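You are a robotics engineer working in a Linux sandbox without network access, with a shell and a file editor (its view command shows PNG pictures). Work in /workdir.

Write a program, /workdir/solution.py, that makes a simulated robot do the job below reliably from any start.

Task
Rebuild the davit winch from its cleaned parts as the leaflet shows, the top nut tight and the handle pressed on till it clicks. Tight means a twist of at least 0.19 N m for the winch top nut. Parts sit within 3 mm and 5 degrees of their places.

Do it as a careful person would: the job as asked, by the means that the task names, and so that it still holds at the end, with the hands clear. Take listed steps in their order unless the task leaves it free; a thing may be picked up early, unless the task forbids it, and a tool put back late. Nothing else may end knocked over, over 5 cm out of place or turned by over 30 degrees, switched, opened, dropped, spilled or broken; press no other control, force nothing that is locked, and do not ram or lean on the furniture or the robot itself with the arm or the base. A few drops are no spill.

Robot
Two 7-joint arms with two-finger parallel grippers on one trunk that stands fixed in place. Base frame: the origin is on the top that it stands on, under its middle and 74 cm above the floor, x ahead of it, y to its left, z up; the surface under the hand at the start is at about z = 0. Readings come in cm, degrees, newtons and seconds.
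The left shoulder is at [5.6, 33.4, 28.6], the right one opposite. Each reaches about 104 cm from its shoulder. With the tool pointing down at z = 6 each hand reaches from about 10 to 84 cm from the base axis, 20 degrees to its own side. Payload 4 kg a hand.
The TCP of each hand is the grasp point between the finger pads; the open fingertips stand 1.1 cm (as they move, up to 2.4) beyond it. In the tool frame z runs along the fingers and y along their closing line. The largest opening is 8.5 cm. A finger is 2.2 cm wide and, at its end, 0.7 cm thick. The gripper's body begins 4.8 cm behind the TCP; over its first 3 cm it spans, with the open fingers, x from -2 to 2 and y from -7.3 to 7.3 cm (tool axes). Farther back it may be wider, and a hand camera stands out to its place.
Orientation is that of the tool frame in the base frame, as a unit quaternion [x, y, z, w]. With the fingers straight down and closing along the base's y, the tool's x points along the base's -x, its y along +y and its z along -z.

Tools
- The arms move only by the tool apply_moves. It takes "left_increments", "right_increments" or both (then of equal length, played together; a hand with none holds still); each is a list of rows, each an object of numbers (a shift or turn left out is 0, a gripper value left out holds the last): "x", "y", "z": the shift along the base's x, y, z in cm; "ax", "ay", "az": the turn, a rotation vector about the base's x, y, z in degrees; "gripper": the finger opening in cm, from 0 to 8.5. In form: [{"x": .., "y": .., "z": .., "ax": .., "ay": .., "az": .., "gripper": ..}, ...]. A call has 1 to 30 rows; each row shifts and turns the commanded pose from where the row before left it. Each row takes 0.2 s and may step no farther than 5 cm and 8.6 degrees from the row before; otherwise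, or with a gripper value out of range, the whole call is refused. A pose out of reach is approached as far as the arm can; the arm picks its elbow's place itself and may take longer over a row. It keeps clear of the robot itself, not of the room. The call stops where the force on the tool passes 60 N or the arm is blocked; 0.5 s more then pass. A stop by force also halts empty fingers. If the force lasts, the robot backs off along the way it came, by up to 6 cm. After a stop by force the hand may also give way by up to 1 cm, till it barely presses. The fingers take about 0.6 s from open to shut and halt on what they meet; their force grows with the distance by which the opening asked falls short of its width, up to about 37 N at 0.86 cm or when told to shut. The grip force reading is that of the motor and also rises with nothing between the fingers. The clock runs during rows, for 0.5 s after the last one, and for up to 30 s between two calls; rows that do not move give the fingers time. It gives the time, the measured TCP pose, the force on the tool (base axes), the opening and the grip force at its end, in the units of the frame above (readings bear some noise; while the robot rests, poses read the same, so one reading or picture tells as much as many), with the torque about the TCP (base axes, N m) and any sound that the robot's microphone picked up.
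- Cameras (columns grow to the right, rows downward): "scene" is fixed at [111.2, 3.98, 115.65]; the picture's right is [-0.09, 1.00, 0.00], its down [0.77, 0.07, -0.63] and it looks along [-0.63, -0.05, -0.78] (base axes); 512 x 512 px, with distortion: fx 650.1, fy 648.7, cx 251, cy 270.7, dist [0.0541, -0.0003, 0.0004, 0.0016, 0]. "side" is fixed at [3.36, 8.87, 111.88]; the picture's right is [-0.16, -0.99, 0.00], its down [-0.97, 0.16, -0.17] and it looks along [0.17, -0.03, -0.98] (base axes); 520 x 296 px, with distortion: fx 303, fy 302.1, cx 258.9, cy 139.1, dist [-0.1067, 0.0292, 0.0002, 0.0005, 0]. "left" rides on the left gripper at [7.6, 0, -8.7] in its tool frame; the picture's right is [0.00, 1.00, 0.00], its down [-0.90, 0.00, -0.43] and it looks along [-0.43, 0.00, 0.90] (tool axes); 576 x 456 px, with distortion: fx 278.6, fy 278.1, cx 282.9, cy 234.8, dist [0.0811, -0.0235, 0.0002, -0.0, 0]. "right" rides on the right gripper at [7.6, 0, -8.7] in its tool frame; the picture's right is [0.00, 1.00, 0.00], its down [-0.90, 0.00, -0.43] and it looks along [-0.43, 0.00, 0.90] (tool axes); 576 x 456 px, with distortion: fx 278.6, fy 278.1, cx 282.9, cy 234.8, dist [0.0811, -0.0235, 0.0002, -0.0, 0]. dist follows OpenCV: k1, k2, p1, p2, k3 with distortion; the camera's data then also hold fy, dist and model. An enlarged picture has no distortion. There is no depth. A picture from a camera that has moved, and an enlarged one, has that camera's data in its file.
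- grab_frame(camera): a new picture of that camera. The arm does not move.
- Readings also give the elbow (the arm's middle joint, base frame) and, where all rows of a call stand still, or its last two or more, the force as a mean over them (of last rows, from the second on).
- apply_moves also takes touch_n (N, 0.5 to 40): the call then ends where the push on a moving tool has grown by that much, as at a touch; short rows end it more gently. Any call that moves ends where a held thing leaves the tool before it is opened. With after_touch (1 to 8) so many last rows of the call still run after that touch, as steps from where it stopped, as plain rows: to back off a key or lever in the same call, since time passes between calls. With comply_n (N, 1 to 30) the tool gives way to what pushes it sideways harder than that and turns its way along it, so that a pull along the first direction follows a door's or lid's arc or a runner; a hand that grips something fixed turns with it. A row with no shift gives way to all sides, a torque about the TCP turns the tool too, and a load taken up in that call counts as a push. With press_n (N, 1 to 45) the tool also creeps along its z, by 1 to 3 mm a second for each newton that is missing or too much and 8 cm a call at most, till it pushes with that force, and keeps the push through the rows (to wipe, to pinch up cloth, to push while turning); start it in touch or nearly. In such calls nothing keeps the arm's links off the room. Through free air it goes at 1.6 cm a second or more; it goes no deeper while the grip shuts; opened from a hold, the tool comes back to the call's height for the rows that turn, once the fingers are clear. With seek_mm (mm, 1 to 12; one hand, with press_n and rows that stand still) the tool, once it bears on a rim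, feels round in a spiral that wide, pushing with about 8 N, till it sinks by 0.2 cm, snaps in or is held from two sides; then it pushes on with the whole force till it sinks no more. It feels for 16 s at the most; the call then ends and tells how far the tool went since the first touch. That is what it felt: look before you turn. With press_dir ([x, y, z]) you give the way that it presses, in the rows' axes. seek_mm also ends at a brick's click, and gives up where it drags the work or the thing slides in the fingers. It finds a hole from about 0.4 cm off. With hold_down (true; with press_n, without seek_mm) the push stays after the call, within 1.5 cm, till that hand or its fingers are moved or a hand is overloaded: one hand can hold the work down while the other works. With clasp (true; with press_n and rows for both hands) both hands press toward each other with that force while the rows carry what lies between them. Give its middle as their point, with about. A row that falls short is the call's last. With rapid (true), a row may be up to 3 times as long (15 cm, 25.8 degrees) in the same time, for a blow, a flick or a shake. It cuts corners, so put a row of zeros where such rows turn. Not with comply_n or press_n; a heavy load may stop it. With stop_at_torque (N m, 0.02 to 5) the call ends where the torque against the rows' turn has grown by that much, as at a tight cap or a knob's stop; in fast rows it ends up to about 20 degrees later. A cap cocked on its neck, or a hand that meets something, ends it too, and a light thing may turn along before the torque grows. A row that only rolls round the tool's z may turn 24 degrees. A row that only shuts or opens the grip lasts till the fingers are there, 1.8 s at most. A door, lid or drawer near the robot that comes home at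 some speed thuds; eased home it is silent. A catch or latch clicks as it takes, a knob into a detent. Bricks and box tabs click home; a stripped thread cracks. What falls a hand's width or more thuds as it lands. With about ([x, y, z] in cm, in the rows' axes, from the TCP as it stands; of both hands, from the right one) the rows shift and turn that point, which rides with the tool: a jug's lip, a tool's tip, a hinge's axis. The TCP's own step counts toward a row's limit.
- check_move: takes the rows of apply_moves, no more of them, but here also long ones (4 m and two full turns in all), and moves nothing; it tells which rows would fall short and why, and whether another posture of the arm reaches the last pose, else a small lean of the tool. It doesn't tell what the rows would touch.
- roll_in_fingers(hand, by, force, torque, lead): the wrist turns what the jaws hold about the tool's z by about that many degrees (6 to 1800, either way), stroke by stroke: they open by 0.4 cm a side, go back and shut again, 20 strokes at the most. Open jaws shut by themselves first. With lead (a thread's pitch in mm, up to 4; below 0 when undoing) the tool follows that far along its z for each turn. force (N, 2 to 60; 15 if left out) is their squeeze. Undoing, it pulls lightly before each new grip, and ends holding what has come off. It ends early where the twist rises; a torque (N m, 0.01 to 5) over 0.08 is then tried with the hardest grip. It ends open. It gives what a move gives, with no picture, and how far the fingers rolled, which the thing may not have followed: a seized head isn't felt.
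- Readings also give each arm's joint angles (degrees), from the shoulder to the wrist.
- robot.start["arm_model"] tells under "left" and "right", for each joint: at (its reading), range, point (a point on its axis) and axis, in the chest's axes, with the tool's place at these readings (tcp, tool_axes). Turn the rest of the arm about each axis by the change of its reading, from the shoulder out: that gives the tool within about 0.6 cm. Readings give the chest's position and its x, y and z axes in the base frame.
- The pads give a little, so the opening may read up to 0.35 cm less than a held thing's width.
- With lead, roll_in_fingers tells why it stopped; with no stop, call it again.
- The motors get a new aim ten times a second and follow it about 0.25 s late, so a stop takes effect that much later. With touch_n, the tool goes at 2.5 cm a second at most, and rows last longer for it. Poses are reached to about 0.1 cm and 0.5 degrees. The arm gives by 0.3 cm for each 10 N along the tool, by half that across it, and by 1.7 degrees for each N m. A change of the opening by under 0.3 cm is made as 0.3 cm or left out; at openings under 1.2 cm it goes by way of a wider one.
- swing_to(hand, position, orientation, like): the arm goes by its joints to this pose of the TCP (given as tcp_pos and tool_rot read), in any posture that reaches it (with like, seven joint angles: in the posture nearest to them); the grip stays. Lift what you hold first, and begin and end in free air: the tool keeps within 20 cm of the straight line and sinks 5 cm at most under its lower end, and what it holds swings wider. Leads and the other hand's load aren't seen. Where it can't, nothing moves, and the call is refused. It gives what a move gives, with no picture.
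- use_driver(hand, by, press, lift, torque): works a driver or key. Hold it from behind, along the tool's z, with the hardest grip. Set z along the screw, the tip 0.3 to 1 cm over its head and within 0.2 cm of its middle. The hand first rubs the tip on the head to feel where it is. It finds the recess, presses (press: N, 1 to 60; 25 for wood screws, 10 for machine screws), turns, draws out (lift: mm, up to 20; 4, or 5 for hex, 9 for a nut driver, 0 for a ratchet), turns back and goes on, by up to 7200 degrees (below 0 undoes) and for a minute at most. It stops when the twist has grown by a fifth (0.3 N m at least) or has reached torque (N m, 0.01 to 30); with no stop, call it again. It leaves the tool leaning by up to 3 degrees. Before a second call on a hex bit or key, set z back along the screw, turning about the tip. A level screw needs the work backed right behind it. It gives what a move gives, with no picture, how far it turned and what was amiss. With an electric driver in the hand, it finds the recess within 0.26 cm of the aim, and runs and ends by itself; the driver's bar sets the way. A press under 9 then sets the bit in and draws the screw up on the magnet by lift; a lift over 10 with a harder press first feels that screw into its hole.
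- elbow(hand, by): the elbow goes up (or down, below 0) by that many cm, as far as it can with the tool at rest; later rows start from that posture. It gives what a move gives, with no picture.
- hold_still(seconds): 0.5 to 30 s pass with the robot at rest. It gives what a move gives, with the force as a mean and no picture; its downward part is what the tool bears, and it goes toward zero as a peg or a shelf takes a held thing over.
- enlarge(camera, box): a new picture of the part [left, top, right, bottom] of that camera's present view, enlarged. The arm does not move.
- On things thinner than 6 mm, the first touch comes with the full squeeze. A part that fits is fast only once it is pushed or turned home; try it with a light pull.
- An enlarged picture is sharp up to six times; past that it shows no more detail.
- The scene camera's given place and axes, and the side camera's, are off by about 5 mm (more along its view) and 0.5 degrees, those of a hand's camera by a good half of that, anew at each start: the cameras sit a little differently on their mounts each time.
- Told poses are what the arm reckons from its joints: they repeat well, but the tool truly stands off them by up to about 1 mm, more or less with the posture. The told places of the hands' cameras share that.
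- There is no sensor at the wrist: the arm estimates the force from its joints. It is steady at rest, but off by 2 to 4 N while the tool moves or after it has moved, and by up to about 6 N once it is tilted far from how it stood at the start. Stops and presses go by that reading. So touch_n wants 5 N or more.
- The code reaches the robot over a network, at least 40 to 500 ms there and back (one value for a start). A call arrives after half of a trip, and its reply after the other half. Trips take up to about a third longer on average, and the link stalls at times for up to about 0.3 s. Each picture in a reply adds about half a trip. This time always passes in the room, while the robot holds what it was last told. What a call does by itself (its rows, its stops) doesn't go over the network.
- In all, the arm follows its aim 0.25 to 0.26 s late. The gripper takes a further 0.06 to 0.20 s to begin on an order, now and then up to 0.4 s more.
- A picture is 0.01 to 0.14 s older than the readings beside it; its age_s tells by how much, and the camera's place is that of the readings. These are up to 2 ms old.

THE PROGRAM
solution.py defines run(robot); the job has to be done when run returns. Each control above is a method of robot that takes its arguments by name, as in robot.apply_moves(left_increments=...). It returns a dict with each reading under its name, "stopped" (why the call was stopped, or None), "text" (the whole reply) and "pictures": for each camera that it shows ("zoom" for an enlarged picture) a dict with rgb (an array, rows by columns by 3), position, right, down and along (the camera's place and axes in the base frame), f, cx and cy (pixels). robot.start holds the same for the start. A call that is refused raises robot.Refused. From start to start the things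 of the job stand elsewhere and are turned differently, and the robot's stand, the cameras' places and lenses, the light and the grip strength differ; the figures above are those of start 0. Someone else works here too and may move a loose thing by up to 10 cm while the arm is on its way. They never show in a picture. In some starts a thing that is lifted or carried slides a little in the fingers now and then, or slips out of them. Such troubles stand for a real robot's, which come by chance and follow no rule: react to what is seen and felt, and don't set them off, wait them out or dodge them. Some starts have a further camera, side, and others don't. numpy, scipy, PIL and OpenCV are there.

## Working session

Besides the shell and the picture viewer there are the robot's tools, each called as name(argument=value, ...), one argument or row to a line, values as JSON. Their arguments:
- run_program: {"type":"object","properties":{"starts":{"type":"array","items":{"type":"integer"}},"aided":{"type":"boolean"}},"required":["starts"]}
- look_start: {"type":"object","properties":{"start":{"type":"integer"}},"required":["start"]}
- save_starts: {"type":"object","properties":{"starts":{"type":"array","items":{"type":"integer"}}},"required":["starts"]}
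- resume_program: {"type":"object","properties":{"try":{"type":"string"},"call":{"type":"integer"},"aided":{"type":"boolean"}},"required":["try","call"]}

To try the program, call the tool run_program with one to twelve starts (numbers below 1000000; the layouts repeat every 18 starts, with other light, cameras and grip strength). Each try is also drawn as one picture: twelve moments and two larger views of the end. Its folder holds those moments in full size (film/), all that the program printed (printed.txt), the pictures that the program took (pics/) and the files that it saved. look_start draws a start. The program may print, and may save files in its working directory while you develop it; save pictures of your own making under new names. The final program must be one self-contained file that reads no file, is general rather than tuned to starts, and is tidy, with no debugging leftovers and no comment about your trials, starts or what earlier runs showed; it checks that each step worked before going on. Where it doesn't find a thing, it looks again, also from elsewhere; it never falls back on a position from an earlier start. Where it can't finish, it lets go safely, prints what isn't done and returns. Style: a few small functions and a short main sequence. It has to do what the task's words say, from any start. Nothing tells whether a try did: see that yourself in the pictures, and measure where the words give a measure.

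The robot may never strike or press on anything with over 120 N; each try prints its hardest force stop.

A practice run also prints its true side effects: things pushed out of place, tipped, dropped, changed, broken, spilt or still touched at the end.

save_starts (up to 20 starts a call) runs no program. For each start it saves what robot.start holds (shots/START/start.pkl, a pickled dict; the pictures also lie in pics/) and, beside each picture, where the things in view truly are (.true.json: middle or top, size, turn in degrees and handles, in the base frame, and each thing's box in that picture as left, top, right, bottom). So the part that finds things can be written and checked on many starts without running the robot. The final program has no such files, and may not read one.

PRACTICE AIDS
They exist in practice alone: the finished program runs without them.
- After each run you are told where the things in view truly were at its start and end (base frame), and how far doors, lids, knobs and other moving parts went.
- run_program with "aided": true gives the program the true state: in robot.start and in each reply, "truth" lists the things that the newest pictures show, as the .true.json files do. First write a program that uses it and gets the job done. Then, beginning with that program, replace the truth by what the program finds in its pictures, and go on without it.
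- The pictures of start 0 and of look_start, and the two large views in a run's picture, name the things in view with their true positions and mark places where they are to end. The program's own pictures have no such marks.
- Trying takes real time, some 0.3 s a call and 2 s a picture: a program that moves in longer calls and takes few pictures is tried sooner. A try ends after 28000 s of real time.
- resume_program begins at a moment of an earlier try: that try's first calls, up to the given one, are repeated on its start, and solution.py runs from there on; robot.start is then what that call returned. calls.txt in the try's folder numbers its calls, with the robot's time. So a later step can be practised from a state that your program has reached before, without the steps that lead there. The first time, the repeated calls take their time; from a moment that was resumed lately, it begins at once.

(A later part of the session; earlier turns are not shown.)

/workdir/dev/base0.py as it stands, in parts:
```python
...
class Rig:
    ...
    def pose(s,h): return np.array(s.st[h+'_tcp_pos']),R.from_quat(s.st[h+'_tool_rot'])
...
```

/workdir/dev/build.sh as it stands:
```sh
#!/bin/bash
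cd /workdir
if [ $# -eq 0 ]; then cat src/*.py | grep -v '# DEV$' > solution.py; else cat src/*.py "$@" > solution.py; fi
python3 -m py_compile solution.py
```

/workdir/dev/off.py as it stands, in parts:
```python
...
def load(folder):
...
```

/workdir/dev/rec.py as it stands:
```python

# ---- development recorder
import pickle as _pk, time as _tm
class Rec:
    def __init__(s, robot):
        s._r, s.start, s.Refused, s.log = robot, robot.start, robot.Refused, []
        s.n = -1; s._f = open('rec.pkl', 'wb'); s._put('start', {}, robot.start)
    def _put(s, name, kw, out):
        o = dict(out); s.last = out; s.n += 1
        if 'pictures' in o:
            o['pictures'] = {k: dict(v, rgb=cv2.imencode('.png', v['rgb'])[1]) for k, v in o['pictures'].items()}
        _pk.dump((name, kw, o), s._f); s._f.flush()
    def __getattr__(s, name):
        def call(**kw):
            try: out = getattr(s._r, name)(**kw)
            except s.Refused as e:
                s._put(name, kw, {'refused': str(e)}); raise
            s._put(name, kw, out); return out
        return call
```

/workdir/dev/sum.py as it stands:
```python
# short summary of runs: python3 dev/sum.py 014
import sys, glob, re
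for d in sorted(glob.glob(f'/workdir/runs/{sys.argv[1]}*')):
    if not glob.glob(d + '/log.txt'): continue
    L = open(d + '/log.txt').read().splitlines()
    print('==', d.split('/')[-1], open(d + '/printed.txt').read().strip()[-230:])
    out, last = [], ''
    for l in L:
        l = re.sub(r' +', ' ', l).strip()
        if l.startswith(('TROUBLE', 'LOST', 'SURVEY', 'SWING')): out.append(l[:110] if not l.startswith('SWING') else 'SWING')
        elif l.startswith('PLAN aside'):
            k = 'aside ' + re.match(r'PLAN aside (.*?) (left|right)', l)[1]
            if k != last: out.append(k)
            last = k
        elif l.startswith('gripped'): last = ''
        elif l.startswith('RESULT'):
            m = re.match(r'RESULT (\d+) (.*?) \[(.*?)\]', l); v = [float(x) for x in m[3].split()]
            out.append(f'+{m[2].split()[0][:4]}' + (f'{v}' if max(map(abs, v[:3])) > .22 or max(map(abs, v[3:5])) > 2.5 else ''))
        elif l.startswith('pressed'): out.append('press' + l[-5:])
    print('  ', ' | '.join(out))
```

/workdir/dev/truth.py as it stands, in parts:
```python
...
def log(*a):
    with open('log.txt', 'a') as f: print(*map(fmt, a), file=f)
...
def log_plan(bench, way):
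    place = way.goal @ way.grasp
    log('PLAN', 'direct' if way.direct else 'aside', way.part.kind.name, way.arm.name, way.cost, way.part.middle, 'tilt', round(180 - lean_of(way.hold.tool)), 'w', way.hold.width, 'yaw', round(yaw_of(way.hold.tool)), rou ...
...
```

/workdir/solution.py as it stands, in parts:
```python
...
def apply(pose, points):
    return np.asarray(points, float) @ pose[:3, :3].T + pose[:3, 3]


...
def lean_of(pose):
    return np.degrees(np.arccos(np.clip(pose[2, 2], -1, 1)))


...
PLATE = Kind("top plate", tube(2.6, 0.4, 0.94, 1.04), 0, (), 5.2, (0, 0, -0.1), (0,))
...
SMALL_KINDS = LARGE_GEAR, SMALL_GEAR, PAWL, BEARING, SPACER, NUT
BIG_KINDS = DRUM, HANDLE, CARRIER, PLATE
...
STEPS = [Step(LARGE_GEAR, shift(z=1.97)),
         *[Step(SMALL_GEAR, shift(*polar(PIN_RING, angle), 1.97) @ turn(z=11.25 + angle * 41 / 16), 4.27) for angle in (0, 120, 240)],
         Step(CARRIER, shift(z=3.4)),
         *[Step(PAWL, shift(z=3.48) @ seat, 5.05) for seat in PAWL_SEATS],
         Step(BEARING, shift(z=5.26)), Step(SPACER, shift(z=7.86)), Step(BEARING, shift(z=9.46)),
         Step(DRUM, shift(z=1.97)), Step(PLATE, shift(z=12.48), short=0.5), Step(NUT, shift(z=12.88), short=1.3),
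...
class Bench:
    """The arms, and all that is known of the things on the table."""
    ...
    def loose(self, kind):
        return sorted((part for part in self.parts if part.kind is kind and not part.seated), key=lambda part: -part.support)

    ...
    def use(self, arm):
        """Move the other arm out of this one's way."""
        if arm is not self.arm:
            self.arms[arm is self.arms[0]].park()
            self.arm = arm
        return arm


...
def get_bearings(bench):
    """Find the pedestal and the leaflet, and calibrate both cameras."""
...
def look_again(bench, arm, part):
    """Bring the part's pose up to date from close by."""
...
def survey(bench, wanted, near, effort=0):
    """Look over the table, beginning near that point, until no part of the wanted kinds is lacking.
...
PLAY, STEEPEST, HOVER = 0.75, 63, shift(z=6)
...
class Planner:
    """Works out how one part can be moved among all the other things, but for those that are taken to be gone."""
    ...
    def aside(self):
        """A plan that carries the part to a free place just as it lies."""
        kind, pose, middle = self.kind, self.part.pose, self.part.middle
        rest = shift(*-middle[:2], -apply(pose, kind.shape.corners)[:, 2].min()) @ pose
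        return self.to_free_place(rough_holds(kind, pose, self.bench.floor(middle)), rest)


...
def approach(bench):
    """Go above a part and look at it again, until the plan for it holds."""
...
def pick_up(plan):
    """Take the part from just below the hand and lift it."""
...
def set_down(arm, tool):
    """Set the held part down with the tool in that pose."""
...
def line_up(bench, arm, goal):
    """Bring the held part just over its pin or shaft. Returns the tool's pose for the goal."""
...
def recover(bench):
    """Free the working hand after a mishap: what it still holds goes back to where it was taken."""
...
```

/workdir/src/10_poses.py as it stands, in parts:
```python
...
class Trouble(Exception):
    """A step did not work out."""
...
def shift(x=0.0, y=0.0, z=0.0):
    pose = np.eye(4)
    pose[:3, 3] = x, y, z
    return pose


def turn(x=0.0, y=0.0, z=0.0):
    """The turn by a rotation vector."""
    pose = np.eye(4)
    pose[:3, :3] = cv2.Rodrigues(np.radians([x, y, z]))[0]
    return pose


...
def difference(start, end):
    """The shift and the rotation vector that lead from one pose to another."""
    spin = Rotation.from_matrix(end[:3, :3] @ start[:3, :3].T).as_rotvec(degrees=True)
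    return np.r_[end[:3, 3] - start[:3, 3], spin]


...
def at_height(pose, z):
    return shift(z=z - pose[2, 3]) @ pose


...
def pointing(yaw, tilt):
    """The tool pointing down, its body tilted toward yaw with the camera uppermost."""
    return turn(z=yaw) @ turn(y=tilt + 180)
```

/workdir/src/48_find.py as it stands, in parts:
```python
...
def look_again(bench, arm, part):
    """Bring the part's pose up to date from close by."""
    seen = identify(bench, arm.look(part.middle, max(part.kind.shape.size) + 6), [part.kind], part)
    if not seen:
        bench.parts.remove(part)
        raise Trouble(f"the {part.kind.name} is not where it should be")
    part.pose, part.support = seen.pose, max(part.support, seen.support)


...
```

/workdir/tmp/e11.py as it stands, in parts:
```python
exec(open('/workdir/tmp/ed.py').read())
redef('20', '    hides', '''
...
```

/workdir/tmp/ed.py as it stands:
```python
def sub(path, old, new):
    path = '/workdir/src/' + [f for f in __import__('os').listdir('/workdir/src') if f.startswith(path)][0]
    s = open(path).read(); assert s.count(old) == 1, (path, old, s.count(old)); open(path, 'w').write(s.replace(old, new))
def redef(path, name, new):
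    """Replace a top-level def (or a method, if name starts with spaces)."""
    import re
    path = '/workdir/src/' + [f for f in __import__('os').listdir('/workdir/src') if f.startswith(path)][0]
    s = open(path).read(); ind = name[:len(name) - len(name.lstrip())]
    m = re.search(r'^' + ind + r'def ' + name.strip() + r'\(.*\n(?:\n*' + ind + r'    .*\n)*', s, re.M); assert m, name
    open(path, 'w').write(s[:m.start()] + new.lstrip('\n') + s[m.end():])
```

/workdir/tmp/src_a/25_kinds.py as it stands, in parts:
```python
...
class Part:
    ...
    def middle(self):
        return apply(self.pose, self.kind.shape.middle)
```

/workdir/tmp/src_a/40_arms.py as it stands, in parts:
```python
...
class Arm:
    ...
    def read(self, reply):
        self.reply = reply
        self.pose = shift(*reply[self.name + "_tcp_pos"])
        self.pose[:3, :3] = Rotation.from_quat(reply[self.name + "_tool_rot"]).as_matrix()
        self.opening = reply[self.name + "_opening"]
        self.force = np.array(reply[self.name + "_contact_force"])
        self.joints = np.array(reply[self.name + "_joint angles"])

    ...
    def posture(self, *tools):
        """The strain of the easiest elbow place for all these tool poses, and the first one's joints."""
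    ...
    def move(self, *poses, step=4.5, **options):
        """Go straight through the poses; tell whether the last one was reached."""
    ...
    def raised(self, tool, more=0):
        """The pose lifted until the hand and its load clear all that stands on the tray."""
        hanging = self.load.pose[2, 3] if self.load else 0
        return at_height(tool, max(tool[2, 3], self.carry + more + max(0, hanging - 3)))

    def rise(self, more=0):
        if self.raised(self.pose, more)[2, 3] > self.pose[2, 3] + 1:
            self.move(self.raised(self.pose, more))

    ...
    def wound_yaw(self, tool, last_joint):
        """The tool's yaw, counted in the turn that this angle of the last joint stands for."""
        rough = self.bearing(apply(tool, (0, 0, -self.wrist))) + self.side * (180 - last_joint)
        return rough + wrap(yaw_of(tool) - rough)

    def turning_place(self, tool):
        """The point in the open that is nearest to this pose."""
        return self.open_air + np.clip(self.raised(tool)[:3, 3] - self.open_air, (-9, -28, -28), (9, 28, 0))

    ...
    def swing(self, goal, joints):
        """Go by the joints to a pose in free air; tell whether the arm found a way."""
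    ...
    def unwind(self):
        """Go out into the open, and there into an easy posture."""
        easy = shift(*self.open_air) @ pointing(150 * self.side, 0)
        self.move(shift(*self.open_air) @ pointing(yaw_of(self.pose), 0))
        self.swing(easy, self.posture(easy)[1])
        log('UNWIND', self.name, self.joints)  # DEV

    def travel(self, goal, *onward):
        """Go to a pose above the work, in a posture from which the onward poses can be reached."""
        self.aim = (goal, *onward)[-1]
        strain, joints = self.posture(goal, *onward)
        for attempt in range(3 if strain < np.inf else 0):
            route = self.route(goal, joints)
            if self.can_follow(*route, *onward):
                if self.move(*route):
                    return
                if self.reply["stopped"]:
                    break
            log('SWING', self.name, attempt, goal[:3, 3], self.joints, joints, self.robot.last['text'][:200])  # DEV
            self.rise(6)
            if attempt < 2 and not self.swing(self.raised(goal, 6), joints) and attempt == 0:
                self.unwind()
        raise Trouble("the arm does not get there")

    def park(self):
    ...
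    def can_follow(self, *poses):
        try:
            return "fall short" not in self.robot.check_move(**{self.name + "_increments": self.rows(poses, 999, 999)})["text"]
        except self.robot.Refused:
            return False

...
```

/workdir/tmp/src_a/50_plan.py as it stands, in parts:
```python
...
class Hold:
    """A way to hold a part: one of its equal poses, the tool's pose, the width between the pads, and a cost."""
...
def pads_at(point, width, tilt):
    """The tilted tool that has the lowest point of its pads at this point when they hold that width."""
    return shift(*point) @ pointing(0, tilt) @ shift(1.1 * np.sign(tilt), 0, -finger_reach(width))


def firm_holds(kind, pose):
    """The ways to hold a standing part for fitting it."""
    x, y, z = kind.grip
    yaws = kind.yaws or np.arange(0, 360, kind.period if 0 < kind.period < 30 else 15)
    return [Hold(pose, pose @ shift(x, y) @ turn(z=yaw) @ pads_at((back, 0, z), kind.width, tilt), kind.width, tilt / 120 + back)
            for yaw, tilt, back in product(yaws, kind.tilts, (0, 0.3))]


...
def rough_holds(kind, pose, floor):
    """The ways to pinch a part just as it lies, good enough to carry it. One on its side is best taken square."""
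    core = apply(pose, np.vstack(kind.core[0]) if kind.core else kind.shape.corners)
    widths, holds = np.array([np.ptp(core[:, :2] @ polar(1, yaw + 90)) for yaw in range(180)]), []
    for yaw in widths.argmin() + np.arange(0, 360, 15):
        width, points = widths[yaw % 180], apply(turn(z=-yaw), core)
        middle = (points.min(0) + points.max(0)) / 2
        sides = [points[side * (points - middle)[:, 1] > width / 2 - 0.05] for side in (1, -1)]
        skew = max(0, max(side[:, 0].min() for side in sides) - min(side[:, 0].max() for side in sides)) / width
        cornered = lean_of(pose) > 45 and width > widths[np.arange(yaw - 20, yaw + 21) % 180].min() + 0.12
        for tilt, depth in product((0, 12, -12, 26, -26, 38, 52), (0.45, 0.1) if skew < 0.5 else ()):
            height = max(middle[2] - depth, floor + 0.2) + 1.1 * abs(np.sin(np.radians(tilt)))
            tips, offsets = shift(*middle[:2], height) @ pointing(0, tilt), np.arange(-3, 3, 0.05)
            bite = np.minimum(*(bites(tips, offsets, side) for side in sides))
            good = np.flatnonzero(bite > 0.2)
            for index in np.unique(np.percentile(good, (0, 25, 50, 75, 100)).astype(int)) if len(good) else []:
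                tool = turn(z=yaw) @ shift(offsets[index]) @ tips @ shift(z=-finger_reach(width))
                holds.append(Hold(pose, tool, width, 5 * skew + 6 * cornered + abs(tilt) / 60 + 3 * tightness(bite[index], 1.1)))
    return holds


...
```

run_program(
  starts=[48],
  aided=true,
)

```text
start 48: the program ran to its end; ended at 142 s after 76 calls; force stops 0; side effects: none; picture: runs/020_start48/film.png
truly, at the start (base frame, cm): large winch gear middle [16.1, 2.3, 0.7], turned -32.0 degrees; small winch gear middle [28.6, 37.6, 1.9], turned -171.0 degrees; small winch gear middle [21.3, 34.2, 1.9], turned 177.0 degrees; small winch gear middle [20.1, 29.5, 1.9], turned 0.0 degrees; gear carrier middle [44.1, 17.9, 2.2], turned -78.0 degrees; winch pawl middle [33.7, 16.2, 1.9], turned -20.0 degrees; winch pawl middle [20.0, 24.9, 1.9], turned 90.0 degrees; winch pawl middle [37.1, 10.7, 1.7], turned -82.0 degrees; roller bearing middle [45.7, 30.0, 2.5], turned -114.0 degrees; bearing spacer middle [44.7, 39.2, 2.2], turned -15.0 degrees; roller bearing middle [55.4, 36.8, 1.3], turned -44.0 degrees; winch drum middle [43.1, -17.6, 6.4], turned -90.0 degrees; winch top plate middle [45.6, -30.6, 2.3], turned -90.0 degrees; winch top nut middle [39.1, -40.7, 0.6], turned 76.0 degrees; winch handle middle [25.6, -21.1, 4.9], turned -90.0 degrees; winch pedestal middle [35.6, 1.4, 9.1], turned -90.0 degrees
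truly, at the end (base frame, cm): large winch gear middle [16.1, 2.3, 0.7], turned -32.0 degrees; small winch gear middle [28.6, 37.6, 1.9], turned -171.0 degrees; small winch gear middle [21.3, 34.2, 1.9], turned 177.0 degrees; small winch gear middle [20.1, 29.5, 1.9], turned 0.0 degrees; gear carrier middle [44.1, 17.9, 2.2], turned -78.0 degrees; winch pawl middle [33.7, 16.2, 1.9], turned -20.0 degrees; winch pawl middle [20.0, 24.9, 1.9], turned 90.0 degrees; winch pawl middle [37.1, 10.7, 1.7], turned -82.0 degrees; roller bearing middle [45.7, 30.0, 2.5], turned -114.0 degrees; bearing spacer middle [44.7, 39.2, 2.2], turned -15.0 degrees; roller bearing middle [55.4, 36.8, 1.3], turned -44.0 degrees; winch drum middle [43.1, -17.6, 6.4], turned -90.0 degrees; winch top plate middle [45.6, -30.6, 2.3], turned -90.0 degrees; winch top nut middle [39.1, -40.7, 0.6], turned 76.0 degrees; winch handle middle [25.6, -21.1, 4.9], turned -90.0 degrees; winch pedestal middle [35.6, 1.4, 9.1], turned -90.0 degrees
CASE left [32.  3. 28.] [ 173.  -34.   90.   92.   34.   88. -104.] -> [33. -3. 28.] [  83.   61.   17.   73.   21.   86. -142.] direct False
   via [22 33 33] True 
   via [20 33 40] True 
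   via [22 25 33] True 
   via [22 20 40] True 
   via [18 20 45] True 
   via [24 42 33] True 
   via [16 33 50] True 
   via [28 20 33] True 
   go [22 33 33] True [ 109.  -50.   33.  119.   26.  104. -100.]
   on True [  96.   52.   49.   66.   10.  100. -116.]
no swing
CASE left [21. 25. 28.] [132. -23. 100. 108.   2.  99. 143.] -> [31.  1. 28.] [  79.   32.   -0.  130.   77.   38. -149.] direct True
   via [22 33 33] True 
   via [20 33 40] True 
   via [22 25 33] True 
   via [22 20 40] True 
   via [18 20 45] True 
   via [24 42 33] True 
   via [16 33 50] True 
   via [28 20 33] True 
   go [22 33 33] True [ 78. -36.  35. 119.  19.  92. 132.]
   on True [108.   9.  34. 117.  41.  52. -99.]
CASE left [55. 37. 28.] [140. -35. 118.  73.  30.  89. -18.] -> [36.  1. 28.] [ 47.  22.  -0.  97.  -0.  61. -47.] direct False
   via [22 33 33] True 
   via [20 33 40] True 
   via [22 25 33] True 
   via [22 20 40] True 
   via [18 20 45] True 
   via [24 42 33] True 
   via [16 33 50] True 
   via [28 20 33] True 
   go [22 33 33] True [111.  33. 153. 119. -14.  90.  45.]
   on True [ 95.  51. 102.  90. -50.  99.   4.]
no swing
no swing
CASE right [ 45. -26.  28.] [137. -29. 100.  91.  28.  84. -53.] -> [36.  6. 28.] [ 53.  30.  -0.  86.   0.  64. -69.] direct False
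   via [ 22 -33  33] True 
   via [ 20 -33  40] True 
   via [ 22 -25  33] True 
   via [ 22 -20  40] True 
   via [ 18 -20  45] True 
   via [ 24 -42  33] True 
   via [ 16 -33  50] True 
   via [ 28 -20  33] True 
   go [ 22 -33  33] True [ 79. -36.  34. 119.  20.  92. -64.]
   on True [ 80.  31.  46.  78. -22.  81. -50.]
CASE left [29. 18. 28.] [141. -70.  65. 100.  21.  96.  69.] -> [33. -9. 28.] [  75.   62.   -0.   60.   28.   94. -146.] direct True
   via [22 33 33] True 
   via [20 33 40] True 
   via [22 25 33] True 
   via [22 20 40] True 
   via [18 20 45] True 
   via [24 42 33] True 
   via [16 33 50] True 
   via [28 20 33] True 
   go [22 33 33] True [ 88. -40.  35. 119.  22.  95.  91.]
   on True [  91.   55.   45.   50.    4.  108. -116.]
```

```bash
cd /workdir && cat > tmp/e1.py <<'E'
exec(open('/workdir/tmp/ed.py').read())
redef('40', '    route', '''
    def routes(self, goal, joints):
        """Ways from here to the goal: up, across and down.

        Long turns are made upright, in the open. A detour past the shoulder lets the arm bring its elbow round.
        """
        yaws = self.wound_yaw(self.pose, self.joints[6]), self.wound_yaw(goal, joints[6])
        start, end = self.raised(self.pose), self.raised(goal)
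        if norm(difference(self.pose, goal)[[0, 1, 3, 4, 5]] * (10, 10, 1, 1, 1)) < 25:
            yield [at_height(self.pose, max(self.pose[2, 3], goal[2, 3])), goal]
        if abs(yaws[1] - yaws[0]) < 50:
            yield [start, end, goal]
        for first in self.turning_place(start), (23, 32 * self.side, 35), (24, 20 * self.side, 40), (25, 42 * self.side, 35):
            turning = np.linspace(*np.c_[(first, self.turning_place(end)), yaws], int(abs(yaws[1] - yaws[0]) / 40) + 2)
            yield [start, *[shift(x, y, z) @ pointing(yaw, 0) for x, y, z, yaw in turning], end, goal]
''')
redef('40', '    travel', '''
    def travel(self, goal, *onward):
        """Go to a pose above the work, in a posture from which the onward poses can be reached."""
        self.aim = (goal, *onward)[-1]
        strain, joints = self.posture(goal, *onward)
        for attempt in range(4 if strain < np.inf else 0):
            route = next((route for route in self.routes(goal, joints) if self.can_follow(*route, *onward)), None)
            if route and self.move(*route):
                return
            if route and self.reply["stopped"]:
                break
            log('SWING' if attempt or not route else 'SHORT', self.name, attempt, goal[:3, 3], self.joints, joints, self.robot.last.get('text', '')[:200])  # DEV
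            self.rise(6)
            if (attempt or not route) and attempt < 3 and not self.swing(self.raised(goal, 6), joints):
                self.unwind()
        raise Trouble("the arm does not get there")
''')
sub('50', '''    return [Hold(pose, pose @ shift(x, y) @ turn(z=yaw) @ pads_at((back, 0, z), kind.width, tilt), kind.width, tilt / 120 + back)
            for yaw, tilt, back in product(yaws, kind.tilts, (0, 0.3))]''', '''    return [Hold(pose, pose @ shift(x, y) @ turn(z=yaw) @ pads_at((back, 0, z + up), kind.width, tilt), kind.width, tilt / 120 + back + 9 * up)
            for yaw, tilt, back, up in product(yaws, kind.tilts, (0, 0.3), {0, max(0, 0.08 - z)})]''')
sub('50', 'max(middle[2] - depth, floor + 0.2)', 'max(middle[2] - depth, floor + min(0.2, kind.shape.size[2] / 5))')
sub('48', '''    part.pose, part.support = seen.pose, max(part.support, seen.support)
''', '''    unmoved = norm(seen.middle - part.middle) < 0.6
    part.pose, part.support = seen.pose, max(seen.support, part.support * unmoved)
''')
E
python3 tmp/e1.py; sed -i "s/'SURVEY', 'SWING'))/'SURVEY', 'SWING', 'SHORT'))/; s/out.append(l\[:110\] if not l.startswith('SWING') else 'SWING')/out.append(l[:110] if not l.startswith(('SWING', 'SHORT')) else l[:5])/" dev/sum.py; grep -n "route" src/*.py | grep -v "40_arms"; cat src/20_shapes.py | sed -n 130,180p; cat tmp/t4.py
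```

```text
def carrier_shape():
    solids = rod((4.49, 0), (4.49, 0.4)) + rod((1.76, 0.4), (1.76, 1.85))
    for seat in PAWL_SEATS:
        solids += rod((0.25, 0.4), (0.25, 1.45), (0.12, 1.6), at=seat[:2, 3], sides=16)
        solids += [rib for side in (1, -1) for rib in box((0.74, 1.57), (0.58 * side, 0.76 * side), (0, 0.39), seat)]
    holes = [(*polar(PIN_RING, 120 * k), 0.44) for k in range(3)]
    rims = [circle(1.34, 1.85), circle(1.24, 1.75)] + [circle(r, 0.4, (x, y)) for x, y, r in holes] * 2
    return Shape(solids, [(0, 0, 1.34)] + holes, rims, spacing=0.2)


def pawl_shape():
    outline = [(1.83, 0.285)] + [polar(0.585, angle) for angle in np.linspace(80, 280, 17)] + [(1.83, -0.285)]
    return Shape(slab(outline, 0, 1.4), [(0, 0, 0.283)], [circle(0.283, 1.4)] * 2, [circle(0.283, 0)], spacing=0.1)


def drum_shape():
    solids = rod((5.3, 0), (5.3, 3.2), (4.9, 4.3), (2.4, 5.6), (2.4, 9.3), (2.92, 9.7), (2.92, 10.3), (2.75, 10.46))
    marks = [circle(1.81, 10.46), circle(2.75, 10.46), circle(2.92, 10.3)]
    return Shape(solids, [(0, 0, 1.81)], marks, [circle(5.3, 0), circle(5.2, 3.6)], True, 0.25)


def handle_shape():
    bar = [np.array([(1, bevel - 0.9, z), (14, bevel - 0.71, z), (14, 0.71 - bevel, z), (1, 0.9 - bevel, z)])
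           for z, bevel in ((0.45, 0), (1.25, 0), (1.37, 0.11))]
    hub, foot = rod((1.29, 0), (1.29, 1.68)), rod((1.15, 0), (1.15, 1.5), at=(15, 0))
    knob = rod((1.0, 1.5), (1.26, 2.7), (1.26, 6.5), (1.05, 7.3), (0.85, 7.4), at=(15, 0))
    marks = [hub[0][1], bar[2], *[circle(0.675, 1.7, sides=8)] * 2]
    faint = [hub[0][0], bar[0], bar[1], *foot[0], knob[-1][0]]
    return Shape(hub + list(zip(bar, bar[1:])) + foot + knob, [(0, 0, 0.66)], marks, faint, True, 0.2)


def finger_reach(opening):
    """How far the fingertips stand beyond the TCP."""
    return np.sqrt(5.7 ** 2 - (opening / 2 - 0.6) ** 2) - 3.3


def finger_boxes(opening):
    half, tip = opening / 2, finger_reach(opening)
    links = [(1.1, 0, 0.7, 3.75, 0), (0.75, 0.7, 1.35, 4, 0.6), (1.45, 0, 3.2, 5.6, 3.75), (2, 0, 3.9, 7.5, 5.2)]
    return [((-x, x), (side * (half + inner), side * min(half + outer, 7.3)), (tip - back, tip - front))
            for x, inner, outer, back, front in links for side in (1, -1)]


# The hand with its camera, and the gap between them through which the camera sees the fingers.
HAND_BOXES = [((-2, 2), (-7.3, 7.3), (-9.8, -4.8)), ((-3.8, 3.8), (-4.6, 4.6), (-14, -9.8)),
              ((-4.6, 4.6), (-4.6, 4.6), (-30, -14)), ((-5.8, -3.2), (-1.7, 1.7), (-12, -8.2)),
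              ((6.4, 10.3), (-2, 2), (-12.3, -8.2)), ((3.7, 7), (-1, 1), (-13, -10)),
              ((3.7, 8), (-4.6, 4.6), (-17, -13.8)), ((2, 6.4), (-1, 1), (-8.2, -6.8))]
HAND_CORNERS = np.array([corner for spans in HAND_BOXES for corner in product(*spans)])


exec(open('/workdir/dev/off.py').read()); exec(open('/workdir/dev/truth.py').read())
sys.path.insert(0, '/workdir/tmp'); from tr import truth
LEAF = {0: .1, 1: -.4, 5: -12.2, 6: -2.1, 12: -4.7, 17: -6.7}
def make(s):
    robot = types.SimpleNamespace(start=pickle.load(open(f'/workdir/shots/{s}/start.pkl', 'rb')))
    b = Bench(robot); T = truth(s)
    for t in T:
        if t['name'] not in KINDS or 'pedestal' in t['name']: continue
        p = part_of(t)
        if t['tilt'] == 90: p.pose = shift(*t['centre']) @ turn(z=t['yaw']) @ p.kind.lying[0] @ shift(*-p.kind.shape.middle)
        p.support = .7; b.parts.append(p)
    ped = [t['centre'][:2] for t in T if 'pedestal' in t['name']] + [np.add(t['centre'][:2], (-10, 32)) for t in T if 'plate' in t['name']]
    b.base = shift(*ped[0], 1.2); b.leaflet = shift(ped[0][0] + 18.55, LEAF.get(s, ped[0][1] * 0.5), 0) @ turn(y=27)
    return b
for s in map(int, sys.argv[1:]):
    b = make(s); out = []; t = time.time()
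    for step in STEPS:
        b.step, kind, seat = step, step.kind, step.seat; target = b.base @ shift(z=step.short) @ seat
        for k in range(5):
            t1 = time.time()
            try: w = choose(b)
            except Trouble:
                p = (b.loose(kind) or [Part(kind, np.eye(4))])[0]; out.append(f'{kind.name[:7]} NONE@{p.middle[0]:.0f},{p.middle[1]:.0f}'); break
            p = w.part; b.arm = w.arm
            if w.cost > 6 or not w.direct: out.append(f'{p.kind.name[:7]} {"" if w.direct else "ASIDE"} {w.arm.name[0]} t{180 - lean_of(w.hold.tool):.0f} w{w.hold.width:.1f} c{w.cost:.1f}/{w.hold.cost:.1f} {time.time() - t1:.0f}s')
            if w.direct: break
            p.pose = w.goal if lean_of(w.goal) > 45 else shift(*w.goal[:2, 3], 1.2) @ turn(z=yaw_of(w.goal))
        p.pose, p.seated = b.base @ seat, True
    print(s, round(time.time() - t), '|'.join(out), flush=True)
```

```bash
cd /workdir && cat > tmp/test_plate.py <<'E'

def run(robot):
    robot = Rec(robot)
    bench = Bench(robot)
    get_bearings(bench)
    survey(bench, SMALL_KINDS + BIG_KINDS, apply(bench.base, (0, 40, 0)))
    bench.step = STEPS[12]
    bench.step = replace(STEPS[12]); STEPS[12] = bench.step
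    for k in range(5):
        try:
            part = bench.loose(PLATE)[0]
            if k % 2 == 0:
                plan = Planner(bench, part).aside()
                log_plan(bench, plan)
                arm = bench.use(plan.arm)
                arm.travel(HOVER @ plan.hold.tool, plan.hold.tool)
                look_again(bench, arm, part)
                plan = Planner(bench, part).aside()
                arm.travel(HOVER @ plan.hold.tool, plan.hold.tool)
                pick_up(plan)
                print('picked aside', arm.opening, plan.hold.tool[:3, 3], 180 - lean_of(plan.hold.tool))
                set_down(arm, plan.goal @ plan.grasp)
            else:
                plan = approach(bench)
                arm = plan.arm
                pick_up(plan)
                print('picked', plan.direct, arm.opening, plan.hold.tool[:3, 3])
                line_up(bench, arm, plan.goal)
                print('held', arm.load.pose[:3, 3], lean_of(arm.pose @ arm.load.pose))
                set_down(arm, shift(0, 3 * k) @ arm.load.origin)
        except Trouble as t:
            print('trouble', t); recover(bench)
E
cat src/*.py dev/rec.py dev/truth.py tmp/test_plate.py > solution.py; python3 -m py_compile solution.py
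```

```text
(no output)
```

run_program(
  starts=[46],
  aided=true,
)

```text
start 46: the program ran to its end; ended at 438 s after 197 calls; force stops 0; side effects: none; picture: runs/021_start46/film.png
truly, at the start (base frame, cm): large winch gear middle [30.8, 36.5, 1.9], turned 112.0 degrees; small winch gear middle [16.4, 40.0, 0.7], turned 154.0 degrees; small winch gear middle [30.0, 43.8, 1.9], turned 23.0 degrees; small winch gear middle [16.2, 8.7, 0.7], turned 39.0 degrees; gear carrier middle [44.1, 22.9, 2.2], turned -78.0 degrees; winch pawl middle [33.7, 21.2, 1.9], turned -20.0 degrees; winch pawl middle [19.5, 39.2, 2.2], turned -147.0 degrees; winch pawl middle [16.7, 19.0, 0.7], turned -125.0 degrees; roller bearing middle [41.0, 36.3, 2.5], turned 141.0 degrees; bearing spacer middle [38.6, 40.4, 2.0], turned -90.0 degrees; roller bearing middle [46.9, 39.1, 2.5], turned 86.0 degrees; winch drum middle [43.1, -12.6, 6.4], turned -90.0 degrees; winch top plate middle [45.6, -25.6, 2.3], turned -90.0 degrees; winch top nut middle [55.0, -27.2, 0.6], turned -4.0 degrees; winch handle middle [25.6, -16.1, 4.9], turned -90.0 degrees; winch pedestal middle [35.6, 6.4, 9.1], turned -90.0 degrees
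truly, at the end (base frame, cm): large winch gear middle [30.8, 36.5, 1.9], turned 112.0 degrees; small winch gear middle [16.4, 40.0, 0.7], turned 154.0 degrees; small winch gear middle [30.0, 43.8, 1.9], turned 23.0 degrees; small winch gear middle [16.2, 8.7, 0.7], turned 39.0 degrees; gear carrier middle [44.1, 22.9, 2.2], turned -78.0 degrees; winch pawl middle [33.7, 21.2, 1.9], turned -20.0 degrees; winch pawl middle [19.5, 39.2, 2.2], turned -147.0 degrees; winch pawl middle [16.7, 19.0, 0.7], turned -125.0 degrees; roller bearing middle [41.0, 36.3, 2.5], turned 141.0 degrees; bearing spacer middle [38.6, 40.4, 2.0], turned -90.0 degrees; roller bearing middle [46.9, 39.1, 2.5], turned 86.0 degrees; winch drum middle [43.1, -12.6, 6.4], turned -90.0 degrees; winch top plate middle [35.3, -23.4, 1.4], turned -60.0 degrees; winch top nut middle [55.0, -27.2, 0.6], turned -4.0 degrees; winch handle middle [25.6, -16.1, 4.9], turned -90.0 degrees; winch pedestal middle [35.6, 6.4, 9.1], turned -90.0 degrees
picked aside 5.21 [ 46.3  -25.65   4.23] 0.0
picked True 5.21 [ 35.43 -23.46   3.31]
held [-0.03 -0.01  2.13] 0.3241334809086945
picked aside 5.16 [ 35.42 -20.39   3.33] 0.0
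picked True 5.21 [ 35.55 -23.46   3.33]
held [ 0.03 -0.02  2.19] 0.18840481915585833
picked aside 5.08 [ 35.38 -14.37   3.53] 11.999999999999972
```

```bash
cd /workdir && dev/build.sh dev/rec.py dev/truth.py
```

```text
(no output)
```

run_program(
  starts=[51,52,53,55,58,60],
  aided=true,
)

```text
start 51: the program ran to its end; ended at 1530 s after 663 calls; force stops 0; side effects: none; picture: runs/022_start51/film.png
truly, at the start (base frame, cm): large winch gear middle [25.6, 15.4, 1.9], turned -90.0 degrees; small winch gear middle [16.7, 23.9, 0.7], turned 160.0 degrees; small winch gear middle [31.0, 38.4, 1.9], turned -117.0 degrees; small winch gear middle [22.1, 32.2, 1.9], turned 8.0 degrees; gear carrier middle [43.2, 20.4, 2.2], turned 31.0 degrees; winch pawl middle [47.2, -2.3, 1.9], turned -59.0 degrees; winch pawl middle [19.2, 36.9, 2.2], turned -148.0 degrees; winch pawl middle [22.8, 37.8, 1.9], turned -118.0 degrees; roller bearing middle [48.4, 30.7, 2.5], turned 5.0 degrees; bearing spacer middle [50.4, 34.8, 2.0], turned -91.0 degrees; roller bearing middle [42.7, 30.5, 2.5], turned -67.0 degrees; winch drum middle [43.1, -17.6, 6.4], turned -90.0 degrees; winch top plate middle [45.6, -30.6, 2.3], turned -90.0 degrees; winch top nut middle [34.6, -40.7, 0.6], turned -7.0 degrees; winch handle middle [25.6, -21.1, 4.9], turned -90.0 degrees; winch pedestal middle [35.6, 1.4, 9.1], turned -90.0 degrees
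truly, at the end (base frame, cm): large winch gear middle [35.6, 1.4, 3.9], turned -148.0 degrees; small winch gear middle [34.0, -1.4, 3.9], turned 146.0 degrees; small winch gear middle [34.0, 4.2, 3.9], turned 154.0 degrees; small winch gear middle [38.8, 1.4, 3.9], turned 27.0 degrees; gear carrier middle [35.6, 1.4, 5.6], turned 30.0 degrees; winch pawl middle [37.3, 4.3, 5.8], turned 151.0 degrees; winch pawl middle [32.3, 1.5, 5.8], turned -89.0 degrees; roller bearing middle [35.6, 1.4, 12.0], turned 8.0 degrees; bearing spacer middle [35.6, 1.4, 9.9], turned -45.0 degrees; roller bearing middle [35.6, 1.4, 7.8], turned -83.0 degrees; winch drum middle [35.7, 1.3, 8.4], turned -88.0 degrees; winch top plate middle [35.6, 1.4, 13.9], turned -91.0 degrees; winch top nut middle [35.6, 1.4, 14.7], turned -53.0 degrees; winch handle middle [35.6, -6.1, 19.2], turned -90.0 degrees; watermaker pressure knob middle [59.8, -71.0, 39.0], turned to 0.0 degrees (shut 0.0, open 180.0)
truly, parts that move: watermaker pressure knob turns from 0 (shut) to 180 (open) degrees: 0 at the start, 0 to 0 on the way, 0 at the end; watermaker seacock turns from 0 (shut) to 90 (open) degrees: -0 at the start, -0 to -0 on the way, -0 at the end
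The winch is rebuilt: the top nut is tight and the handle has clicked.

start 52: the program ran to its end; ended at 1466 s after 686 calls; force stops 0; side effects: none; picture: runs/022_start52/film.png
truly, at the start (base frame, cm): large winch gear middle [25.6, 15.4, 1.9], turned -90.0 degrees; small winch gear middle [26.9, 34.8, 1.9], turned 86.0 degrees; small winch gear middle [21.2, 40.2, 2.2], turned 85.0 degrees; small winch gear middle [23.4, 33.4, 1.9], turned -130.0 degrees; gear carrier middle [44.1, 17.9, 2.2], turned -78.0 degrees; winch pawl middle [43.6, -6.3, 1.9], turned 96.0 degrees; winch pawl middle [16.8, 27.9, 0.7], turned 93.0 degrees; winch pawl middle [28.8, 29.6, 1.9], turned 84.0 degrees; roller bearing middle [42.4, 31.9, 2.5], turned 17.0 degrees; bearing spacer middle [36.7, 35.9, 2.0], turned -164.0 degrees; roller bearing middle [55.1, 33.2, 1.3], turned 46.0 degrees; winch drum middle [43.1, -17.6, 6.4], turned -90.0 degrees; winch top plate middle [45.6, -30.6, 2.3], turned -90.0 degrees; winch top nut middle [37.1, -30.6, 1.8], turned -90.0 degrees; winch handle middle [25.6, -21.1, 4.9], turned -90.0 degrees; winch pedestal middle [35.6, 1.4, 9.1], turned -90.0 degrees
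truly, at the end (base frame, cm): large winch gear middle [35.6, 1.4, 3.9], turned -149.0 degrees; small winch gear middle [38.8, 1.4, 3.9], turned 96.0 degrees; small winch gear middle [33.9, -1.4, 3.9], turned -101.0 degrees; small winch gear middle [33.9, 4.2, 3.9], turned 153.0 degrees; gear carrier middle [35.6, 1.4, 5.6], turned -90.0 degrees; winch pawl middle [32.3, 1.6, 5.8], turned -91.0 degrees; winch pawl middle [37.3, 4.2, 5.8], turned 150.0 degrees; roller bearing middle [35.6, 1.4, 7.8], turned 14.0 degrees; bearing spacer middle [35.6, 1.4, 9.9], turned -166.0 degrees; roller bearing middle [35.6, 1.4, 12.0], turned 44.0 degrees; winch drum middle [35.7, 1.4, 8.4], turned -89.0 degrees; winch top plate middle [35.6, 1.4, 13.9], turned -90.0 degrees; winch top nut middle [35.6, 1.4, 14.7], turned -138.0 degrees; winch handle middle [35.6, -6.1, 19.2], turned -90.0 degrees; watermaker pressure knob middle [59.8, -71.0, 39.0], turned to 0.0 degrees (shut 0.0, open 180.0)
truly, parts that move: watermaker pressure knob turns from 0 (shut) to 180 (open) degrees: 0 at the start, 0 to 0 on the way, 0 at the end
The winch is rebuilt: the top nut is tight and the handle has clicked.

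start 53: the program ran to its end; ended at 1025 s after 499 calls; force stops 0; side effects: none; picture: runs/022_start53/film.png
truly, at the start (base frame, cm): large winch gear middle [25.6, 15.4, 1.9], turned -90.0 degrees; small winch gear middle [20.9, 35.3, 1.9], turned -168.0 degrees; small winch gear middle [32.2, 38.9, 1.9], turned 90.0 degrees; small winch gear middle [16.2, 7.2, 0.7], turned 146.0 degrees; gear carrier middle [44.1, 17.9, 2.2], turned -78.0 degrees; winch pawl middle [49.2, 3.6, 1.9], turned 33.0 degrees; winch pawl middle [29.6, 29.2, 1.9], turned 178.0 degrees; winch pawl middle [22.0, 31.3, 1.9], turned -85.0 degrees; roller bearing middle [47.7, 28.8, 2.5], turned 178.0 degrees; bearing spacer middle [37.5, 35.3, 2.0], turned -91.0 degrees; roller bearing middle [55.4, 38.3, 1.3], turned -156.0 degrees; winch drum middle [43.1, -17.6, 6.4], turned -90.0 degrees; winch top plate middle [45.6, -30.6, 2.3], turned -90.0 degrees; winch top nut middle [37.1, -25.0, 1.8], turned -29.0 degrees; winch handle middle [25.6, -21.1, 4.9], turned -90.0 degrees; winch leaflet middle [63.6, -6.7, 13.3], turned -89.0 degrees
truly, at the end (base frame, cm): large winch gear middle [35.6, 1.4, 3.9], turned -149.0 degrees; small winch gear middle [34.0, 4.2, 3.9], turned -27.0 degrees; small winch gear middle [38.9, 1.4, 3.9], turned 139.0 degrees; small winch gear middle [34.0, -1.4, 3.9], turned 33.0 degrees; gear carrier middle [35.6, 1.4, 5.6], turned -90.0 degrees; winch pawl middle [32.3, 1.4, 5.8], turned -90.0 degrees; winch pawl middle [37.3, 4.2, 5.8], turned 151.0 degrees; winch pawl middle [37.2, -1.5, 5.8], turned 30.0 degrees; roller bearing middle [35.6, 1.4, 7.8], turned -165.0 degrees; bearing spacer middle [35.6, 1.4, 9.9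], turned -75.0 degrees; roller bearing middle [35.6, 1.4, 12.0], turned -158.0 degrees; winch drum middle [35.7, 1.4, 8.4], turned -92.0 degrees; winch top plate middle [35.6, 1.4, 13.9], turned -90.0 degrees; winch top nut middle [35.6, 1.4, 14.7], turned -80.0 degrees; winch handle middle [35.6, -6.1, 19.2], turned -90.0 degrees
The winch is rebuilt: the top nut is tight and the handle has clicked.

start 55: the program ran to its end; ended at 1564 s after 738 calls; force stops 0; side effects: none; picture: runs/022_start55/film.png
truly, at the start (base frame, cm): large winch gear middle [15.8, 15.0, 0.7], turned -147.0 degrees; small winch gear middle [21.9, 43.8, 1.9], turned -15.0 degrees; small winch gear middle [16.8, 8.5, 0.7], turned -77.0 degrees; small winch gear middle [28.2, 26.5, 1.9], turned -136.0 degrees; gear carrier middle [43.4, 22.9, 2.2], turned -135.0 degrees; winch pawl middle [49.4, 10.0, 1.9], turned 5.0 degrees; winch pawl middle [16.3, 30.6, 0.7], turned 140.0 degrees; winch pawl middle [16.2, 40.2, 0.7], turned 20.0 degrees; roller bearing middle [45.6, 33.4, 2.5], turned -90.0 degrees; bearing spacer middle [39.8, 41.6, 2.0], turned 36.0 degrees; roller bearing middle [46.6, 40.4, 2.5], turned -90.0 degrees; winch drum middle [44.0, -8.4, 6.4], turned -163.0 degrees; winch top plate middle [45.6, -25.6, 2.3], turned -90.0 degrees; winch top nut middle [36.4, -26.6, 1.8], turned 140.0 degrees; winch handle middle [25.6, -16.1, 4.9], turned -90.0 degrees; winch pedestal middle [35.6, 6.4, 9.1], turned -90.0 degrees
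truly, at the end (base frame, cm): large winch gear middle [35.6, 6.4, 3.9], turned 153.0 degrees; small winch gear middle [33.9, 9.2, 3.9], turned 176.0 degrees; small winch gear middle [34.0, 3.6, 3.9], turned 169.0 degrees; small winch gear middle [38.8, 6.4, 3.9], turned -109.0 degrees; gear carrier middle [35.6, 6.4, 5.6], turned 31.0 degrees; winch pawl middle [37.3, 9.3, 5.8], turned 151.0 degrees; winch pawl middle [37.2, 3.5, 5.8], turned 30.0 degrees; winch pawl middle [32.2, 6.4, 5.8], turned -90.0 degrees; roller bearing middle [35.6, 6.4, 7.8], turned -91.0 degrees; bearing spacer middle [35.6, 6.4, 9.9], turned 84.0 degrees; roller bearing middle [35.6, 6.4, 12.0], turned -172.0 degrees; winch drum middle [35.6, 6.5, 8.4], turned -162.0 degrees; winch top plate middle [35.6, 6.4, 13.9], turned -61.0 degrees; winch top nut middle [35.6, 6.4, 14.7], turned 92.0 degrees; winch handle middle [35.6, -1.1, 19.2], turned -90.0 degrees
The winch is rebuilt: the top nut is tight and the handle has clicked.

start 58: the program ran to its end; ended at 1428 s after 573 calls; force stops 0; side effects: none; picture: runs/022_start58/film.png
truly, at the start (base frame, cm): large winch gear middle [25.6, 15.4, 1.9], turned -90.0 degrees; small winch gear middle [16.7, 33.0, 0.7], turned 23.0 degrees; small winch gear middle [25.9, 40.0, 2.2], turned 163.0 degrees; small winch gear middle [31.4, 25.9, 1.9], turned 14.0 degrees; gear carrier middle [44.1, 17.9, 2.2], turned -78.0 degrees; winch pawl middle [49.4, 9.7, 1.9], turned 21.0 degrees; winch pawl middle [20.2, 26.6, 1.9], turned 47.0 degrees; winch pawl middle [15.7, 38.0, 0.5], turned -68.0 degrees; roller bearing middle [47.7, 29.6, 2.5], turned -55.0 degrees; bearing spacer middle [32.8, 35.4, 2.0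], turned 9.0 degrees; roller bearing middle [41.6, 39.4, 2.7], turned -149.0 degrees; winch drum middle [44.8, -12.1, 6.4], turned 176.0 degrees; winch top plate middle [45.6, -30.6, 2.3], turned -90.0 degrees; winch top nut middle [35.6, -25.1, 1.8], turned 119.0 degrees; winch handle middle [25.6, -21.1, 4.9], turned -90.0 degrees; winch pedestal middle [35.6, 1.4, 9.1], turned -90.0 degrees
truly, at the end (base frame, cm): large winch gear middle [35.6, 1.4, 3.9], turned -148.0 degrees; small winch gear middle [33.9, -1.4, 3.9], turned -102.0 degrees; small winch gear middle [33.9, 4.2, 3.9], turned 18.0 degrees; small winch gear middle [38.8, 1.4, 3.9], turned 3.0 degrees; gear carrier middle [35.6, 1.4, 5.6], turned -90.0 degrees; winch pawl middle [37.4, 4.2, 5.8], turned 150.0 degrees; roller bearing middle [35.6, 1.4, 7.8], turned -53.0 degrees; bearing spacer middle [35.6, 1.4, 9.9], turned 8.0 degrees; roller bearing middle [35.6, 1.4, 12.0], turned -151.0 degrees; winch drum middle [35.6, 1.4, 8.4], turned 171.0 degrees; winch top plate middle [35.6, 1.4, 13.9], turned -91.0 degrees; winch top nut middle [35.6, 1.4, 14.7], turned 65.0 degrees; winch handle middle [35.4, -6.1, 19.2], turned -91.0 degrees; watermaker pressure knob middle [59.8, -71.0, 39.0], turned to 0.0 degrees (shut 0.0, open 180.0)
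truly, parts that move: watermaker pressure knob turns from 0 (shut) to 180 (open) degrees: 0 at the start, 0 to 0 on the way, 0 at the end
The winch is rebuilt: the top nut is tight and the handle has clicked.

start 60: the program ran to its end; ended at 1368 s after 533 calls; force stops 0; side effects: none; picture: runs/022_start60/film.png
truly, at the start (base frame, cm): large winch gear middle [16.1, 32.0, 0.7], turned 32.0 degrees; small winch gear middle [21.8, 39.2, 1.9], turned 117.0 degrees; small winch gear middle [31.6, 27.0, 1.9], turned -80.0 degrees; small winch gear middle [27.3, 34.5, 1.9], turned 50.0 degrees; gear carrier middle [41.2, 19.6, 2.2], turned -179.0 degrees; winch pawl middle [46.3, 7.8, 1.9], turned 78.0 degrees; winch pawl middle [16.9, 4.2, 0.7], turned -55.0 degrees; winch pawl middle [33.6, 29.7, 1.9], turned 30.0 degrees; roller bearing middle [55.0, 35.3, 1.3], turned 94.0 degrees; bearing spacer middle [39.3, 38.5, 2.0], turned -46.0 degrees; roller bearing middle [47.8, 39.6, 2.8], turned 140.0 degrees; winch drum middle [43.1, -17.6, 6.4], turned -90.0 degrees; winch top plate middle [45.6, -30.6, 2.3], turned -90.0 degrees; winch top nut middle [55.1, -30.7, 0.6], turned 100.0 degrees; winch handle middle [25.6, -21.1, 4.9], turned -90.0 degrees; winch pedestal middle [35.6, 1.4, 9.1], turned -90.0 degrees
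truly, at the end (base frame, cm): large winch gear middle [35.6, 1.4, 3.9], turned -34.0 degrees; small winch gear middle [34.0, -1.4, 3.9], turned -78.0 degrees; small winch gear middle [34.0, 4.2, 3.9], turned -162.0 degrees; small winch gear middle [38.9, 1.4, 3.9], turned 71.0 degrees; gear carrier middle [35.6, 1.4, 5.6], turned 151.0 degrees; winch pawl middle [32.3, 1.4, 5.8], turned -88.0 degrees; winch pawl middle [37.3, 4.2, 5.8], turned 151.0 degrees; roller bearing middle [35.6, 1.4, 12.0], turned 89.0 degrees; bearing spacer middle [35.6, 1.4, 9.9], turned -29.0 degrees; roller bearing middle [35.6, 1.4, 7.8], turned 150.0 degrees; winch drum middle [35.7, 1.4, 8.4], turned -95.0 degrees; winch top plate middle [35.6, 1.4, 13.9], turned -90.0 degrees; winch top nut middle [35.6, 1.4, 14.7], turned 53.0 degrees; winch handle middle [35.6, -6.1, 19.2], turned -90.0 degrees; watermaker pressure knob middle [59.8, -71.0, 39.0], turned to 0.0 degrees (shut 0.0, open 180.0)
truly, parts that move: watermaker pressure knob turns from 0 (shut) to 180 (open) degrees: 0 at the start, 0 to 0 on the way, 0 at the end
The winch is rebuilt: the top nut is tight and the handle has clicked.
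```

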